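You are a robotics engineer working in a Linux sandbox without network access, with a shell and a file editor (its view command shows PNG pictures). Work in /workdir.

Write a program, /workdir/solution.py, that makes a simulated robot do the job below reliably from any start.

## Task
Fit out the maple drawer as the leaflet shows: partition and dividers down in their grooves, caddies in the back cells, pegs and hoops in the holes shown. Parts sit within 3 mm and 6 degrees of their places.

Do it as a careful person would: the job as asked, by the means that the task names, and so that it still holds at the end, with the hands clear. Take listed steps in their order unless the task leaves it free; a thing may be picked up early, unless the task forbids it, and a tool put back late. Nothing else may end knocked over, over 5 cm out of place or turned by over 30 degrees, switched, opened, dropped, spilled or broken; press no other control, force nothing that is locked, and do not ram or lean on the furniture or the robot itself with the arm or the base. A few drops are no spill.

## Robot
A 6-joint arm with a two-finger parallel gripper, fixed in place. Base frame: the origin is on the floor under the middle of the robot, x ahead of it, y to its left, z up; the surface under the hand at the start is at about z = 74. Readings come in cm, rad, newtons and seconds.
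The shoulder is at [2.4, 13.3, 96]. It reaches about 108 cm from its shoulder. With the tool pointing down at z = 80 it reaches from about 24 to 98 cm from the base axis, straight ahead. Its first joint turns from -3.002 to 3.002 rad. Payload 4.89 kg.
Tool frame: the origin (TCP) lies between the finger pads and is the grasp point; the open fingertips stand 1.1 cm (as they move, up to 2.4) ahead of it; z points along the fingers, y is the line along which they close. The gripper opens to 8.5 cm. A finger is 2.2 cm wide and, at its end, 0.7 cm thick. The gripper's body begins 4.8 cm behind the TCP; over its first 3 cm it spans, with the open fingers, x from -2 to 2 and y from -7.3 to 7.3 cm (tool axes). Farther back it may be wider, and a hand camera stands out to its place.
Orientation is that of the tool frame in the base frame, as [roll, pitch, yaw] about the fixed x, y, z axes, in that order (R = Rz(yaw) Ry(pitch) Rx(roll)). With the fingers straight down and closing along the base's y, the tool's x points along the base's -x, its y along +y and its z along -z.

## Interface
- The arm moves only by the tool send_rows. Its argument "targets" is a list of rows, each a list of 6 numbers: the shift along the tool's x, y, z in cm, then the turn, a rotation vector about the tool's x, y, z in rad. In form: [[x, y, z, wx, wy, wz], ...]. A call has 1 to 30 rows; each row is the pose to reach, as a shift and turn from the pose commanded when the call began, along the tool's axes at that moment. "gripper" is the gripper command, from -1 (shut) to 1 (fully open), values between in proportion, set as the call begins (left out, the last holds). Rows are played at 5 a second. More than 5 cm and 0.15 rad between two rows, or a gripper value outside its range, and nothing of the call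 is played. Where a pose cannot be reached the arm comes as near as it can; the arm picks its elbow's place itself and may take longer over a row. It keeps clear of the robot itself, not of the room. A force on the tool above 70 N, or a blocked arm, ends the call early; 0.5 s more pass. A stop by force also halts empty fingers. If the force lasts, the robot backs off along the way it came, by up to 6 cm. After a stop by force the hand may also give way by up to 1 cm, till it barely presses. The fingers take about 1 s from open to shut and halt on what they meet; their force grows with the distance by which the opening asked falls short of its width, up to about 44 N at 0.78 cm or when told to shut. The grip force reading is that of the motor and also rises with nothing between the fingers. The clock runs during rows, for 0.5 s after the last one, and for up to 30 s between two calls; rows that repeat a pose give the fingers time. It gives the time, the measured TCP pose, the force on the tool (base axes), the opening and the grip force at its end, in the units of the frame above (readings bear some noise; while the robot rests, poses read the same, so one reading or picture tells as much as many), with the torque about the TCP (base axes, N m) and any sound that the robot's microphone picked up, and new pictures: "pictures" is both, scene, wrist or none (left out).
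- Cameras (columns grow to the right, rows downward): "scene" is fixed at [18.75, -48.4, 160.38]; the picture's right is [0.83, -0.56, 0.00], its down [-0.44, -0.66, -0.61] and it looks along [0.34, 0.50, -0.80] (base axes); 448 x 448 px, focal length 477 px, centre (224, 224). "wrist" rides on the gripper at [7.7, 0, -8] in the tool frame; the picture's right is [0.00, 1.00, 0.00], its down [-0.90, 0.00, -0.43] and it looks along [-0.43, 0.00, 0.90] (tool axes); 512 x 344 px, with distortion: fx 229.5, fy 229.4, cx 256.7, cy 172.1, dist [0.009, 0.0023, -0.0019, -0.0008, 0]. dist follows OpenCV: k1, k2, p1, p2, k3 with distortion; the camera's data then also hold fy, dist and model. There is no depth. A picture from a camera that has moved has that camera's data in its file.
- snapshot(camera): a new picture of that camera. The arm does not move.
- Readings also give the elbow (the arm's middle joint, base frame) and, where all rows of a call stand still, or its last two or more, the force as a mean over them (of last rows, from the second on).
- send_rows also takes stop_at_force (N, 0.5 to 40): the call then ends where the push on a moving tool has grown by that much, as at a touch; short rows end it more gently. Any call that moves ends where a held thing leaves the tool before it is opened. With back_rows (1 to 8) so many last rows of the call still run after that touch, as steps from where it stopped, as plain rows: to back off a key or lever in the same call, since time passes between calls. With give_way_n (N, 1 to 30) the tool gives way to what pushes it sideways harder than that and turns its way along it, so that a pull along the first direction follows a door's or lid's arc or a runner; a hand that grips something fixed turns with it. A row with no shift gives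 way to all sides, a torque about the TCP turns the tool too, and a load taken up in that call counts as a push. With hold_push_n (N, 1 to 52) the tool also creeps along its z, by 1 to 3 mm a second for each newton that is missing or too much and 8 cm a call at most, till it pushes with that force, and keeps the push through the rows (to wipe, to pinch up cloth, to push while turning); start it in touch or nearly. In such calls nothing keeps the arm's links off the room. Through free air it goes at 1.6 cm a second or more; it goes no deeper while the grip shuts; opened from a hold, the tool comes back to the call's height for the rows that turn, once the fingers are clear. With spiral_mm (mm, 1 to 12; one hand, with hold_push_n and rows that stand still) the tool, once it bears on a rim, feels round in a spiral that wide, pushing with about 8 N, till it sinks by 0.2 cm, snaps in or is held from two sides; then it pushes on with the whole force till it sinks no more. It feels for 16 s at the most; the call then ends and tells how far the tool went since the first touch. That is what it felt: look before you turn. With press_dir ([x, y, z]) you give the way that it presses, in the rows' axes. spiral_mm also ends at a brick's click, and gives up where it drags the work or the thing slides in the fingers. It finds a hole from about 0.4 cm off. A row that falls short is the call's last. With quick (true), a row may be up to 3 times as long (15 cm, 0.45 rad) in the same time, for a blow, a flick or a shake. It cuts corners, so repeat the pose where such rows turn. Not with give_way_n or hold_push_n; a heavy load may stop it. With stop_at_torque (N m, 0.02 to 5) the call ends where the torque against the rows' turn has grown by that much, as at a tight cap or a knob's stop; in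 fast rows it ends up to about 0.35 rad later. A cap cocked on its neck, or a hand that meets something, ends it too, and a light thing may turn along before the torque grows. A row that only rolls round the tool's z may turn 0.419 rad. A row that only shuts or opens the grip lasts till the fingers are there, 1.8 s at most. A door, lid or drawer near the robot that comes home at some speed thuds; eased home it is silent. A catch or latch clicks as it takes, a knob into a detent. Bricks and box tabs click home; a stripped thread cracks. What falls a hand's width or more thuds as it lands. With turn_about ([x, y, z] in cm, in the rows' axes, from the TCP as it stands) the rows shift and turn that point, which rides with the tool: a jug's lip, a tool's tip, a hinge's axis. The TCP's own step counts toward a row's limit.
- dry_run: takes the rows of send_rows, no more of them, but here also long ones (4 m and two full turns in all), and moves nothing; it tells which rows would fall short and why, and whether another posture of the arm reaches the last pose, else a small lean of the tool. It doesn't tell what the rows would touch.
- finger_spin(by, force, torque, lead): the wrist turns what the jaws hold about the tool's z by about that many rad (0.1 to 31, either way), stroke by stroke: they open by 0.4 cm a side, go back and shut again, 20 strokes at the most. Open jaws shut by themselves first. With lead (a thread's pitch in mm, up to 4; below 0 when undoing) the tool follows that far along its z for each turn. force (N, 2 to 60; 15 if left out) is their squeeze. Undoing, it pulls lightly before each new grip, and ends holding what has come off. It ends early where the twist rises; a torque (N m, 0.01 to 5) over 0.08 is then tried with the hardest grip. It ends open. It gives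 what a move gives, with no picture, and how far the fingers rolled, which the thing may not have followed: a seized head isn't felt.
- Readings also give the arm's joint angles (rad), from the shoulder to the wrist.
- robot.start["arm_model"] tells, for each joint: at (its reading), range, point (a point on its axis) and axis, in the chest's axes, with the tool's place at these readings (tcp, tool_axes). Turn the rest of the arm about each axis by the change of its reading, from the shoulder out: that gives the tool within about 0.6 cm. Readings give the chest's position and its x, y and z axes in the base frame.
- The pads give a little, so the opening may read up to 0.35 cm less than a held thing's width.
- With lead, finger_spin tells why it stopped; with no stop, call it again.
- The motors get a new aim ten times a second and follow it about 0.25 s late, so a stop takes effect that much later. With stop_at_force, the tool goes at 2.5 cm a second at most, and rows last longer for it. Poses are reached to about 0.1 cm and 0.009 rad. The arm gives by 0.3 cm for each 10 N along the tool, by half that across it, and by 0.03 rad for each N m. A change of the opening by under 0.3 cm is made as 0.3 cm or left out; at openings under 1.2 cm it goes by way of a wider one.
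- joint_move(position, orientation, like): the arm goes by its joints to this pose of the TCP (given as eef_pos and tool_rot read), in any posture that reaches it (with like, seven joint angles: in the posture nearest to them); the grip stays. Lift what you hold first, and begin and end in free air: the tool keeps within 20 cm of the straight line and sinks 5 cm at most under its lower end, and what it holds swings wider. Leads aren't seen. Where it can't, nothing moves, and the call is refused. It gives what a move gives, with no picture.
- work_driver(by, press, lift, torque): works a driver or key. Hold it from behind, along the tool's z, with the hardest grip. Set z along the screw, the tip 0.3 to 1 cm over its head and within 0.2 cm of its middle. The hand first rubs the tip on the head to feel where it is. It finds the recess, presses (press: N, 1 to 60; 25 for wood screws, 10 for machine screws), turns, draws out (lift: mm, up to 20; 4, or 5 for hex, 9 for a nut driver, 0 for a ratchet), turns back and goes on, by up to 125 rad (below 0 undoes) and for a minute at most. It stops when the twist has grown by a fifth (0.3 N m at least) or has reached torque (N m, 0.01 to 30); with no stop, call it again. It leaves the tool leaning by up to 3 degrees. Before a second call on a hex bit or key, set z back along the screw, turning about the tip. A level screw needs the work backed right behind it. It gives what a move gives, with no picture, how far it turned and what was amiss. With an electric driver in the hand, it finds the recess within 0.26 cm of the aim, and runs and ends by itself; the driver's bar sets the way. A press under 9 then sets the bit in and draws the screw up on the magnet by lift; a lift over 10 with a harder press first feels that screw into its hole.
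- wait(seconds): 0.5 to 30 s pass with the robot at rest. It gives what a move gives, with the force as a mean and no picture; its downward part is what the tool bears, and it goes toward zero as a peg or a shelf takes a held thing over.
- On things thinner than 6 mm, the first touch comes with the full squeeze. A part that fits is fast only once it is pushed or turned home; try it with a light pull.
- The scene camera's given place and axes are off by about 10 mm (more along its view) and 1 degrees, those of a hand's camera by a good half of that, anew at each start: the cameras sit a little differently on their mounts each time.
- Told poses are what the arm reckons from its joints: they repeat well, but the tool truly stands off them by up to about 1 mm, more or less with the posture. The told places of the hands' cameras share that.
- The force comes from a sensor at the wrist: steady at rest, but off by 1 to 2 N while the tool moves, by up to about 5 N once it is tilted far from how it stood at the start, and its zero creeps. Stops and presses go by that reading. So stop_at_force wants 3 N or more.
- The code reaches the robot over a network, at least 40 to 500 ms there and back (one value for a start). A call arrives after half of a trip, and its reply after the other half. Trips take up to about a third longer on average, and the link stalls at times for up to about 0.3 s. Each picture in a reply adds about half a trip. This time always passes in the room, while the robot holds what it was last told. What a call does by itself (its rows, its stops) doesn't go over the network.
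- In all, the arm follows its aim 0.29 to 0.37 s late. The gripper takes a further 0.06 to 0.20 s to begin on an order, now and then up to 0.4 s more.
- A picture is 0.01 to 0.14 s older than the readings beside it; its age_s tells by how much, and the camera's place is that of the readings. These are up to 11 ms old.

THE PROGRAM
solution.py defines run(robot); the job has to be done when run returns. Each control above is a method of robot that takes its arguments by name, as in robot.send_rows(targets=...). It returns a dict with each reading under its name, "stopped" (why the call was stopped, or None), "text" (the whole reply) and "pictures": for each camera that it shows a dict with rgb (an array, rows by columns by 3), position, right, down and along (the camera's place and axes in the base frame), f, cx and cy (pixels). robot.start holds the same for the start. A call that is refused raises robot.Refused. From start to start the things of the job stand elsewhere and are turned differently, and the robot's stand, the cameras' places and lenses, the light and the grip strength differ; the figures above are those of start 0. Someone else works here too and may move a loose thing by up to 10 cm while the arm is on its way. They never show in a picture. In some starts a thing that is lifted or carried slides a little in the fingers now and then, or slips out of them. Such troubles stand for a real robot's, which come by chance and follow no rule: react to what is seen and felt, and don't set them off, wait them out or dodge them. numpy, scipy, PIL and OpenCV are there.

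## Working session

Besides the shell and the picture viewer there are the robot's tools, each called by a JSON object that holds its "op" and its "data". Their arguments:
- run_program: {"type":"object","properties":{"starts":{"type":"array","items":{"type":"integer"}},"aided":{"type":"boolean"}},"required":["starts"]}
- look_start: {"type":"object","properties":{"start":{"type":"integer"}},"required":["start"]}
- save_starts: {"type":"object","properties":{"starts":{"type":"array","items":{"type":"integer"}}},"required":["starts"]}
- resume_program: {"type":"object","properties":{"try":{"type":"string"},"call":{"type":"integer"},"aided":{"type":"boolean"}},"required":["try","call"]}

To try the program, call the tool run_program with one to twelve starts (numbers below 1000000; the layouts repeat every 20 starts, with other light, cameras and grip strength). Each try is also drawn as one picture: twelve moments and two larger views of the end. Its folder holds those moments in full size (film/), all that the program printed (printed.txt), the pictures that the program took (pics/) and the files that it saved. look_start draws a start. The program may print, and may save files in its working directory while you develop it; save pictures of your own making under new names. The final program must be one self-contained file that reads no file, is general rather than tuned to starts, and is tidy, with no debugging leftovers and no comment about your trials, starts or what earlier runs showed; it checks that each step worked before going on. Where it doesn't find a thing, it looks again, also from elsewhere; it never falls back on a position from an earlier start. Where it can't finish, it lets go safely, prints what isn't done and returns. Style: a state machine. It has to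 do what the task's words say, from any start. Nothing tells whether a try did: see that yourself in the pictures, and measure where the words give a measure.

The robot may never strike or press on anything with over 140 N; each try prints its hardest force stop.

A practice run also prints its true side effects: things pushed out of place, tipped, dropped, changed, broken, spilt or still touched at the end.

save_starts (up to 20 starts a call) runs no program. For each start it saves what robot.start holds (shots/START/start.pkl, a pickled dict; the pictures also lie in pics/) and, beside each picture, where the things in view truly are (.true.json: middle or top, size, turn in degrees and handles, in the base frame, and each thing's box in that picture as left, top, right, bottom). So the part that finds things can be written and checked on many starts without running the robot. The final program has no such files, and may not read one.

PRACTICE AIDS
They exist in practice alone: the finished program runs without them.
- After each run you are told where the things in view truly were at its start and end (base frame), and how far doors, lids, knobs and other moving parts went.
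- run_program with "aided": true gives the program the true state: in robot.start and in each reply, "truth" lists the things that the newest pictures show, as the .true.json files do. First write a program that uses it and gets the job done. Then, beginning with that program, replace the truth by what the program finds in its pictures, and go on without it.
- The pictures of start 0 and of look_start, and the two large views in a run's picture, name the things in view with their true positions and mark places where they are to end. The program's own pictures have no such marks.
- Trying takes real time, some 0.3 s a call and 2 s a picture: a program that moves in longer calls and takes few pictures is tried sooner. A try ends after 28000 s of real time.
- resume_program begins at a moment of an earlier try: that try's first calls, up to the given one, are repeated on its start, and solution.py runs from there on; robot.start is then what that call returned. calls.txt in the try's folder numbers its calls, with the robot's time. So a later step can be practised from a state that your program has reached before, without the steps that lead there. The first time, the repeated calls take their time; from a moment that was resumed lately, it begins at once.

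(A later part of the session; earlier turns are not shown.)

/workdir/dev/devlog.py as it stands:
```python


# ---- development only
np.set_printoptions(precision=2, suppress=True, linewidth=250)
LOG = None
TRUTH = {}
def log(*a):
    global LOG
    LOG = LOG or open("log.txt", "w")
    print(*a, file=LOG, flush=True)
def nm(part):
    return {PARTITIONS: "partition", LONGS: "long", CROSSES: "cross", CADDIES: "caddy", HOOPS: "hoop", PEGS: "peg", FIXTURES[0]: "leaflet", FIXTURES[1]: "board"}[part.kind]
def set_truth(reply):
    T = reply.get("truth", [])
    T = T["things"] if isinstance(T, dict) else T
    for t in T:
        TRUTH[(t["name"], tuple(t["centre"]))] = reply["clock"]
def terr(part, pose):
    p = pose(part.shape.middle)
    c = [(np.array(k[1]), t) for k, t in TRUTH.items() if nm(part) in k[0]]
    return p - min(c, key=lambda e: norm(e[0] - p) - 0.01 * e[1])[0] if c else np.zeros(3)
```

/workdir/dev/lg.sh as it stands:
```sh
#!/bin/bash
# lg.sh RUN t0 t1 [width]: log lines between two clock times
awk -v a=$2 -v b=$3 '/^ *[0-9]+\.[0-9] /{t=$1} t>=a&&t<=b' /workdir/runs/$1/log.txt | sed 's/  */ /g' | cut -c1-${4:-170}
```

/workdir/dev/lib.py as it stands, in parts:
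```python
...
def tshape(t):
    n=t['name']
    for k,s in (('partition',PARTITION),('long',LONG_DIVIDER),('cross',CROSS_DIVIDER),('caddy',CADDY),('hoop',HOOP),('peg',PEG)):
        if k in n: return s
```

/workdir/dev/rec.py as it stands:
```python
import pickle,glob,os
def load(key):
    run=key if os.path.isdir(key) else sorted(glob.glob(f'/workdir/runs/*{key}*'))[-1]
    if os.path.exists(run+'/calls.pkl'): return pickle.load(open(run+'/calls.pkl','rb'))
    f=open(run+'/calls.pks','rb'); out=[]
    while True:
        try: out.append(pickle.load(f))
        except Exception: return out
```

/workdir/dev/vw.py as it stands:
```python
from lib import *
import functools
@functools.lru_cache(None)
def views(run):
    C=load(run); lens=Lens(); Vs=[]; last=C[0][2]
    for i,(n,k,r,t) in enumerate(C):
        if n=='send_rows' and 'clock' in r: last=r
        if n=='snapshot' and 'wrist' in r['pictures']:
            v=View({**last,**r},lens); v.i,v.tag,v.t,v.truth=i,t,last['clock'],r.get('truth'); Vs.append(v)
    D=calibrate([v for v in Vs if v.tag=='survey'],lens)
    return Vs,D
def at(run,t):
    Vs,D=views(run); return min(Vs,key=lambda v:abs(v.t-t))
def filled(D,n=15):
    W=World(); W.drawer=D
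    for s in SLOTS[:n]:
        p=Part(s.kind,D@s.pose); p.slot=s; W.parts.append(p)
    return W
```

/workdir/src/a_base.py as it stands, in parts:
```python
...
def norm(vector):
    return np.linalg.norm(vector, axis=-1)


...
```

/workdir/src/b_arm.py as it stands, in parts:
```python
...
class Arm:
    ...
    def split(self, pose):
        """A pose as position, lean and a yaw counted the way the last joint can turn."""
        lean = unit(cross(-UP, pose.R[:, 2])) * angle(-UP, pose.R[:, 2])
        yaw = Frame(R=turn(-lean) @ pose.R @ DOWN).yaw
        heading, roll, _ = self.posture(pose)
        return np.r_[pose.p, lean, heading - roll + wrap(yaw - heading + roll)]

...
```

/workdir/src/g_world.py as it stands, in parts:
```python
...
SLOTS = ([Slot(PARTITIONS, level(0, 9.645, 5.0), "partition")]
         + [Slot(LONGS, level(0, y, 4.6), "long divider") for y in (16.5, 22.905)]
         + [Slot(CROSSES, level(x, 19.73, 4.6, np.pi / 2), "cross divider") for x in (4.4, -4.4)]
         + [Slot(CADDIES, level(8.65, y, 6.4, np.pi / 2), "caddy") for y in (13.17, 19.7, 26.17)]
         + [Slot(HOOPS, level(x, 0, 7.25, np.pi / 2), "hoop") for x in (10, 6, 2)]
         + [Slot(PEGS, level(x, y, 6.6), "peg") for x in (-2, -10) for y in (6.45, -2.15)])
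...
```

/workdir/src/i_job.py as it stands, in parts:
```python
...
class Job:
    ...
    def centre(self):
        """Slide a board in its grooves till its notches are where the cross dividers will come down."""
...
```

View /workdir/dev/t.png

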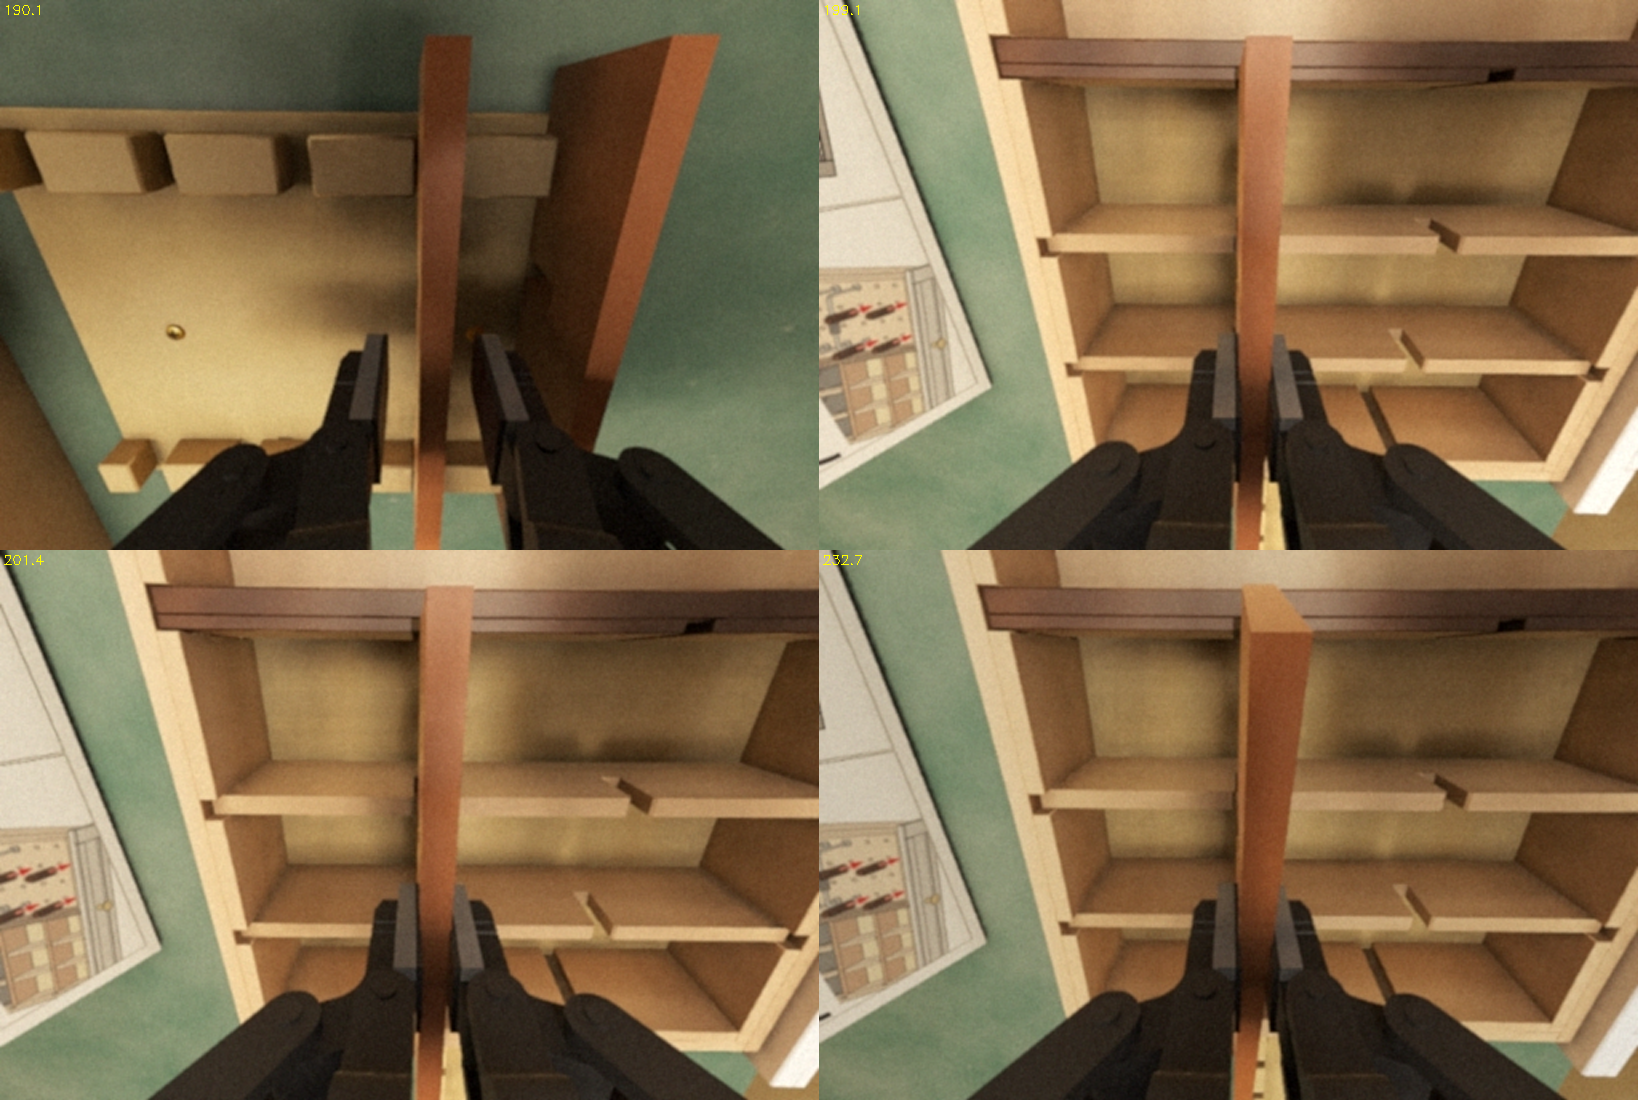

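```bash
cd /workdir; cat > dev/s2.py <<'EOF'
import sys,re,glob,collections,numpy as np
pat=sys.argv[1]
D=collections.defaultdict(list)
for f in sorted(glob.glob(f'/workdir/runs/{pat}*/log.txt')):
    cur=None
    for l in open(f):
        m=re.match(r' *(\d+\.\d) (\w+) (\w+)',l)
        if m:
            cur=None
            if m[2]=='insert': cur=[f.split('start')[1].split('/')[0]+'@'+m[1]]; D[m[3]].append(cur)
            continue
        m=re.match(r' *(down|searched) (\S+)',l)
        if m and cur: cur.append(m[1][0]+m[2])
for k,v in D.items():
    print(k,len(v),'clean',sum(len(x)==2 for x in v),'final',np.percentile([float(x[-1][1:]) for x in v if len(x)==2],[0,10,50,90,100]).round(2))
    for x in v:
        if len(x)!=2: print('   ',' '.join(x))
EOF
python dev/s2.py 013; dev/lg.sh 013_start62 95 200 150 | grep -v "find" | head -50
```

```text
partition 14 clean 11 final [-0.1  -0.09 -0.07 -0.04 -0.03]
    62@106.1 d6.20 s6.02 d5.10 s4.87 d4.71 s4.62 d4.57 s4.39 d4.27 s4.14 d4.01
    62@187.1 d5.91 s5.65 d5.48 s5.23 d4.48 s4.33 d4.11 s3.95 d3.83 s3.69 d3.68 s3.47 d2.43 s2.43 d2.43 s2.41 d2.19 s2.23 d2.20
    62@263.1 d6.68 s6.67 d6.64 s6.59 d6.42 s6.22 d5.19 s5.18 d4.96 s4.91 d4.84 s4.66 d4.23 s4.27 d4.18 s4.06 d3.86 s3.83 d3.67 s3.57 d3.03 s3.05 d3.00 s2.90 d2.52 s2.48 d2.25 s2.25 d1.59 s1.66 d1.55
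long 25 clean 24 final [-0.25 -0.19 -0.14 -0.08 -0.05]
    67@143.6 d4.99 s4.79 d4.14 s3.96 d3.47 s3.36 d2.79 s2.63 d2.51 s2.48 d2.47 s2.46 d2.45
cross 27 clean 14 final [-0.24 -0.24 -0.15 -0.1  -0.07]
    60@172.1 d2.41 s2.26 d-0.23
    60@203.9 d2.57 s2.40 d-0.05
    64@187.0 d2.59 s2.46 d-0.15
    65@205.5 d0.36 s0.35 d0.35
    66@201.4 d6.10 s5.98 d5.73 s5.54 d4.46 s4.45 d4.44 s4.41 d4.41 s4.41 d4.39
    66@235.0 d5.54 s5.32 d3.94 s3.93 d3.93 s3.89 d3.88 s3.87 d3.87
    66@263.9 d3.58 s3.57 d3.56 s3.53 d3.54 s3.50 d3.53
    66@296.0 d3.44 s3.44 d3.44 s3.42 d3.42 s3.40 d3.42
    66@322.8 d2.29 s2.29 d2.29 s2.29 d2.29 s2.29 d2.29
    66@347.9 d4.94 s4.69 d2.67 s2.67 d2.67 s2.67 d2.67 s2.67 d2.67
    69@180.1 d2.70 s2.53 d0.04
    70@197.9 d2.71 s2.53 d-0.05
    72@177.6 d2.47 s2.30 d-0.15
caddy 30 clean 30 final [-0.17 -0.07 -0.02  0.01  0.05]
hoop 25 clean 22 final [-0.2  -0.14 -0.06  0.08  0.12]
    63@316.4 d0.86 s0.69 d-0.03
    64@408.9 d0.83 s0.61 d-0.02
    69@319.5 d0.79 s0.57 d-0.08
peg 31 clean 29 final [-0.26 -0.22 -0.13 -0.02  0.  ]
    63@368.1 d0.89 s-0.31 d-0.31
    69@421.5 d0.75 s0.60 d0.62 s-0.44 d-0.44
 99.6 align partition [62.26 9.27 89.89] w 1.21
 held partition 0.51 [-0. 0.06 -0. 1.23 0.48 0.99] 0.53 [ 0.18 -0.09 -0.64 8.17 0.38 4.45] 0.73 [ 0.07 0.04 -0.06 28.92 14.39 0.92] err [-0.19 -0.07 0
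 drawer edges [-0. 0.02 -0.08] sup 0.88 n 158 [23] [ 0.01 -0. -0.55]
 off [ 0.08 -0.07 -1.84] [ 27.4 -14.51 -2.81]
 held partition 0.48 [-0.02 0.02 0. 0.01 -0.31 -1.37] 0.56 [ 0.01 0. -0.09 0.93 -0.03 -2.52] 0.69 [ 0. 0.01 -0.03 25.15 -3.77 -1.32] err [-0.18 -0.07 
 drawer edges [ 0.02 -0. 0.72] sup 0.92 n 117 [23] [ 0.01 -0. -0.66]
 off [ 0.04 0. -0.08] [ 3.29 1.46 -4.47]
 held partition 0.59 [ 0.02 -0.04 -0. 3.02 -0.15 1.37] 0.51 [ 0. -0.03 0.06 2.52 -0.08 1.13] 0.68 [-0.02 -0.01 0.06 19.41 -3.44 -1.15] err [-0.17 -0.0
 drawer edges [-0.03 0.01 0.93] sup 0.90 n 115 [23] [ 0. -0.01 -0.83]
 off [-0. 0.08 0.01] [ 6.3 -0.44 4.23]
 106.1 insert partition [62.37 9.16 87.96] w 1.21
 down 6.20 [0.01 0. ] [-0.3 0.7 0. ] [-0.18, -0.11, -0.05] stopped in row 3: the force on the tool changed by
 searched 6.02 [0.06 0. ] [-0.1 -1.5 -0.9] [-0.04, -0.14, -0.14] 
 down 5.10 [ 0.03 -0.01] [-0.1 -0.7 -1.6] [-0.01, 0.01, -0.07] stopped in row 4: the force on the tool changed by
 searched 4.87 [ 0.02 -0.05] [ 0.3 -0.8 -1.1] [-0.18, -0.08, -0.16] 
 down 4.71 [-0.01 -0.08] [ 0.3 -1.3 -2.3] [-0.12, 0.1, -0.13] stopped in row 2: the force on the tool changed by
 searched 4.62 [ 0.02 -0.01] [ 0.8 -1.6 0.1] [-0.14, -0.1, -0.18] 
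 down 4.57 [-0.01 -0.03] [ 0.7 -0.2 1.2] [-0.11, 0.39, -0.23] stopped in row 2: the force on the tool changed by
 searched 4.39 [0.07 0. ] [ 1.9 -0.8 1.3] [-0.16, 0.27, -0.25] 
 down 4.27 [ 0. -0.04] [ 0.6 -0.6 -2.3] [-0.33, 0.06, -0.11] stopped in row 3: the force on the tool changed by
 searched 4.14 [-0.01 0.01] [ 0.1 -1. 0. ] [-0.21, 0.05, -0.12] 
 down 4.01 [ 0.01 -0.04] [ 1. -1. -1.5] [-0.23, 0.18, -0.08] stopped in row 3: the force on the tool changed by
 136.7 align partition [62.36 9.26 88.76] w 1.21
 held partition 0.15 [ 0. -0.17 -0.01 2.38 -0.33 10.96] 0.36 [ 0.06 0.01 -0.4 1.43 -0.42 10.25] 0.60 [ -0.36 -0.01 -0.05 35.26 194.37 0.43] err [-0.27
 drawer edges [-0.02 0. 0.52] sup 0.89 n 140 [23] [-0. 0. -0.66]
 off [-0.37 -0.01 -0.85] [ 34.73 -193.71 -1.48]
 held partition 0.22 [ 0. -0.08 -0.01 8.16 -1.33 21.2 ] 0.42 [-0.06 -0. 1.55 -6.35 -0.09 -6.62] 0.56 [-0.15 -0.02 -0.67 31.28 42.32 -7.55] err [ 0.3 -
 drawer edges [0.11 0.01 0.7 ] sup 0.89 n 162 [20] [ 0.01 -0. -0.67]
 off [-0.09 -0.03 1.42] [-5.1 -1.98 -4.35]
 held partition 0.19 [-0. -0.15 -0.01 2.18 0.34 -6.77] 0.32 [-0.04 -0.1 -0.85 15.39 -0.7 6.94] 0.45 [ 0.29 -0.1 -0.67 21.39 382.06 8.47] err [-0.09 -0
 150.7 reorient partition [61.73 9.14 89.45] w 1.21
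 drawer edges [-0.01 -0.02 1.14] sup 0.76 n 1224 [15, 20, 14] [-0.01 0. -0.02]
 167.5 carry partition [ 64.25 9.34 105.1 ] w 1.21
 175.9 align partition [61.64 9.18 91.77] w 1.21
 held partition 0.26 [ 0.01 0.01 -0. 0.53 0.31 -1.82] 0.41 [ 0.04 0.01 0.08 0.88 0.53 -2.11] 0.45 [-0.18 0.02 -0.27 0.49 32.69 -4.4 ] err [0.11 0. 0.7
 drawer edges [-0.03 0.04 -1.3 ] sup 0.86 n 236 [20] [0.05 0. 0.76]
 off [ 0.09 -0.02 -2.27] [-2.82 -1.38 3.53]
 held partition 0.42 [ 0.01 0.07 0.01 6.33 -0.15 7.56] 0.39 [ 0.08 0.07 0.01 6.35 -0.76 7.84] 0.47 [ 0.01 -0.06 -0.38 -2.77 425.42 5.5 ] err [ 0.13 -0
 drawer edges [-0.05 -0.03 -0.4 ] sup 0.87 n 194 [20] [0.03 0. 0.36]
 off [ 0.06 -0.13 0.03] [3.74 0.75 6.93]
 held partition 0.47 [ 0. 0.06 0. 2.9 0.08 -2.12] 0.47 [ 0.09 0.06 -0.07 1.48 0.41 -0.58] 0.50 [ -0.06 0.1 -0.05 46.61 2.41 -10.93] err [ 0.08 -0.1 -0
 drawer edges [-0. 0.02 -0.15] sup 0.87 n 194 [20] [0.02 0. 0.14]
 off [ 0.13 -0.06 -0.02] [ 6.29 0.38 -0.16]
 187.1 insert partition [61.77 9.09 89.48] w 1.21
 down 5.91 [ 0.04 -0.02] [ 0. 0. -1.4] [-0.01, -0.02, 0.0] stopped in row 4: the force on the tool changed by
 searched 5.65 [ 0.05 -0.02] [ 0.2 -0.3 -0.8] [0.03, 0.01, 0.03] 
 down 5.48 [ 0.03 -0.02] [-0.3 -0.4 -0.6] [0.04, -0.05, 0.01] stopped in row 3: the force on the tool changed by
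 searched 5.23 [ 0.04 -0.02] [ 0.2 -0.2 -1.1] [0.03, 0.01, 0.03] 
 down 4.48 [ 0.08 -0.08] [-0.3 -1.4 -1. ] [-0.05, -0.1, 0.16] stopped in row 4: the force on the tool changed by
 searched 4.33 [ 0.04 -0.04] [ 0.5 -0.8 -0.9] [-0.14, -0.06, 0.17] 
```

```bash
cd /workdir; dev/lg.sh 013_start67 136 170 190 | head -24; cat > dev/t7.py <<'EOF'
import sys; sys.path[:0]=['/workdir/dev']
from vw import *
import lib,re,pickle
# collects, for each first-pass insertion, the last align view, the truth and the state
out=[]
for run in sorted(glob.glob('/workdir/runs/'+sys.argv[1]+'*')):
    Vs,D=views(run); views.cache_clear()
    n=0; 
    for a,b in zip(Vs,Vs[1:]+[None]):
        if a.tag=='release': n+=1
        if a.tag=='align' and n<15:
            T=[x for x in a.truth if tshape(x) and 'board' not in x['name'] and norm(np.array(x['centre'])-a.tool.p)<6.5 and x['foot_top_z'][0]>76.5]
            B=[x for x in a.truth if 'drawer' in x['name']]
            if T and B: 
                x=min(T,key=lambda x:norm(np.array(x['centre'])-a.tool.p))
                if tshape(x) is SLOTS[n].kind.shape:
                    out.append(dict(run=run[-2:],n=n,t=a.t,rgb=a.rgb,data=dict(rgb=a.rgb,right=a.told.R[:,0],down=a.told.R[:,1],along=a.told.R[:,2],position=a.told.p,f=a.focal[0],fy=a.focal[1],cx=a.centre[0],cy=a.centre[1],dist=a.dist),width=a.width,pos=a.tool.p,rot=Rotation.from_matrix(a.tool.R).as_euler('xyz'),mount=a.lens.mount,D=(D.p,D.R),x=x,b=B[0],b0=[x for x in Vs[0].truth if 'drawer' in x['name']][0],last=b is None or b.tag!='align'))
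    print(run,len(out),Vs[0].lens.mount*[1,1,1,1e3,1e3,1e3])
pickle.dump(out,open('/workdir/dev/al.pkl','wb'))
EOF
python dev/t7.py 013
```

```text
 137.8 carry long divider [62.53 44.55 80.4 ] w 0.79
 141.9 align long divider [63.64 22.92 89.53] w 0.79
 held long 0.53 [-0.04 0.06 0. 0.01 0.08 1.62] 0.53 [-0.06 0.07 0.01 0.02 0.04 1.55] 0.70 [-0.2 0.05 0.44 0.41 55.7 3.06] err [-0.09 0.08 -0.4 ]
 drawer edges [-0. -0.02 0.3 ] sup 0.91 n 145 [7] 
 off [-0.16 -0.06 -1.38] [ -1.17 -56.47 2.67]
 held long 0.72 [ 0.04 -0.01 0. 0.01 0.11 -0.41] 0.73 [ 0.03 -0. 0.02 -0.02 -0.2 -0.77] 0.72 [ 0.01 -0. 0.06 0.06 -4.93 -1.02] err [-0.09 0.04 -0.47]
 drawer edges [-0.03 -0.04 0.44] sup 0.88 n 142 [6] 
 off [-0.02 -0.07 -0.01] [-0.24 -2.26 2.36]
 143.6 insert long divider [63.49 22.89 88.18] w 0.79
 down 4.99 [ 0.03 -0.01] [-0.6 -0.5 -0.4] [0.06, -0.09, 0.03] stopped in row 6: the force on the tool changed by
 searched 4.79 [0.01 0.03] [-1.4 -1.1 1.1] [0.09, -0.11, -0.03] 
 down 4.14 [-0.03 0.03] [-0.4 -0.6 -0.7] [0.09, -0.05, 0.02] stopped in row 4: the force on the tool changed by
 searched 3.96 [0.03 0.02] [ 0. -0.6 -0.9] [0.1, -0.01, 0.01] 
 down 3.47 [0.02 0.01] [-0.6 0.3 -1.4] [-0.02, -0.1, 0.0] stopped in row 3: the force on the tool changed by
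 searched 3.36 [-0.04 -0.01] [ 0.5 -0.7 -0.9] [0.1, 0.06, 0.02] 
 down 2.79 [-0.04 0.02] [-0.1 -0.9 -0.7] [0.16, -0.02, 0.01] stopped in row 4: the force on the tool changed by
 searched 2.63 [0. 0.02] [-0.5 0.1 0.6] [0.04, -0.21, 0.06] 
 down 2.51 [0.02 0.02] [-1.2 0.3 0.9] [-0.01, -0.29, 0.02] stopped in row 3: the force on the tool changed by
 searched 2.48 [0.09 0.04] [0.3 0.6 5.2] [0.15, -0.19, 0.04] 
 down 2.47 [0.04 0.01] [-0.1 -0.4 1. ] [0.06, -0.16, 0.02] stopped in row 2: the force on the tool changed by
 searched 2.46 [0.11 0.05] [0.7 0.5 5. ] [0.07, 0.2, 0.01] 
 down 2.45 [0.07 0.03] [-0.6 -0.2 -0.5] [0.04, -0.07, 0.01] stopped in row 3: the force on the tool changed by
/workdir/runs/013_start60 30 [-0.25 -0.59  1.17  2.02  2.27  5.46]
/workdir/runs/013_start62 58 [-0.79  0.2   0.62  7.12 -7.    7.45]
/workdir/runs/013_start63 88 [-0.26 -0.16  0.84 -1.87 -9.1  -3.23]
/workdir/runs/013_start64 120 [ 0.84 -0.06  0.15 -1.03 -2.8   6.18]
/workdir/runs/013_start65 129 [-0.52 -0.26  1.31 -9.43 -1.14 -0.32]
/workdir/runs/013_start66 149 [-0.59 -0.08  0.59 10.12 -2.29 -8.97]
/workdir/runs/013_start67 185 [-0.04 -0.39 -0.12  4.78  9.41 -2.21]
/workdir/runs/013_start68 203 [ 0.06  0.67  0.13 -2.37 11.39  1.16]
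/workdir/runs/013_start69 241 [-0.48 -0.05 -0.92 -2.29  1.46 -2.43]
/workdir/runs/013_start70 272 [-0.01 -0.1   0.51 -3.14  1.45  8.36]
/workdir/runs/013_start71 303 [ 0.01  0.78  0.65 11.11 10.61  4.21]
/workdir/runs/013_start72 333 [ -0.03   0.01  -0.2  -13.49   7.94  -1.9 ]
```

```bash
cd /workdir; ls; ls src dev runs | head -120; wc -l src/*
```

```text
dev
log.txt
pics
runs
shots
solution.py
src
start0
dev:
a1.py
a2.py
a3.py
a4.py
a5.py
a6.py
a7.py
al.pkl
base.py
base2.py
build.sh
c0.npy
c2.py
cal0.py
cal_007.pkl
cal_008_start28.pkl
cal_008_start29.pkl
cal_008_start30.pkl
cal_008_start31.pkl
cal_008_start32.pkl
cal_008_start33.pkl
cal_008_start34.pkl
cal_008_start35.pkl
cal_008_start36.pkl
cal_008_start37.pkl
cal_008_start38.pkl
cal_008_start39.pkl
cal_s40.pkl
cal_s41.pkl
cal_s42.pkl
cal_s43.pkl
cal_s44.pkl
cal_s45.pkl
cal_s46.pkl
cal_s47.pkl
cal_s48.pkl
cal_s49.pkl
cal_s50.pkl
cal_s51.pkl
cal_s52.pkl
cal_s53.pkl
cal_s54.pkl
cal_s55.pkl
cal_s56.pkl
cal_s57.pkl
cal_s58.pkl
cal_s59.pkl
col.py
cols.pkl
data.py
devlog.py
ed.py
exp1.py
exp2.py
fake.py
fs.py
g1.py
g2.py
g3.py
geo.py
held.pkl
kin.py
kinds.py
lg.sh
lib.py
m1.py
m2.py
m3.py
m4.py
m5.py
m6.py
m_a.png
m_b.png
mk.sh
mont.py
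o.txt
o1.txt
o2.txt
rec.py
s1.py
s2.py
show.py
showc.py
sum1.py
sv.py
t.png
t1.png
t1.py
t2.png
t2.py
t3.png
t3.py
t4.png
t4.py
t5.py
t6.py
t7.py
tail.py
v1.py
v2.py
v3.py
v4.py
v5.py
vw.py
w_a.png
w_b.png

runs:
002_start1
003_start0
004_start0
005_start100
005_start101
005_start102
005_start103
005_start104
005_start105
005_start106
005_start107
  105 src/a_base.py
  198 src/b2_shapes.py
  122 src/b_arm.py
  117 src/c_camera.py
   75 src/d_fit.py
   72 src/e_drawer.py
  150 src/f_search.py
  276 src/g_world.py
  122 src/h_plan.py
  310 src/i_job.py
 1547 total
```

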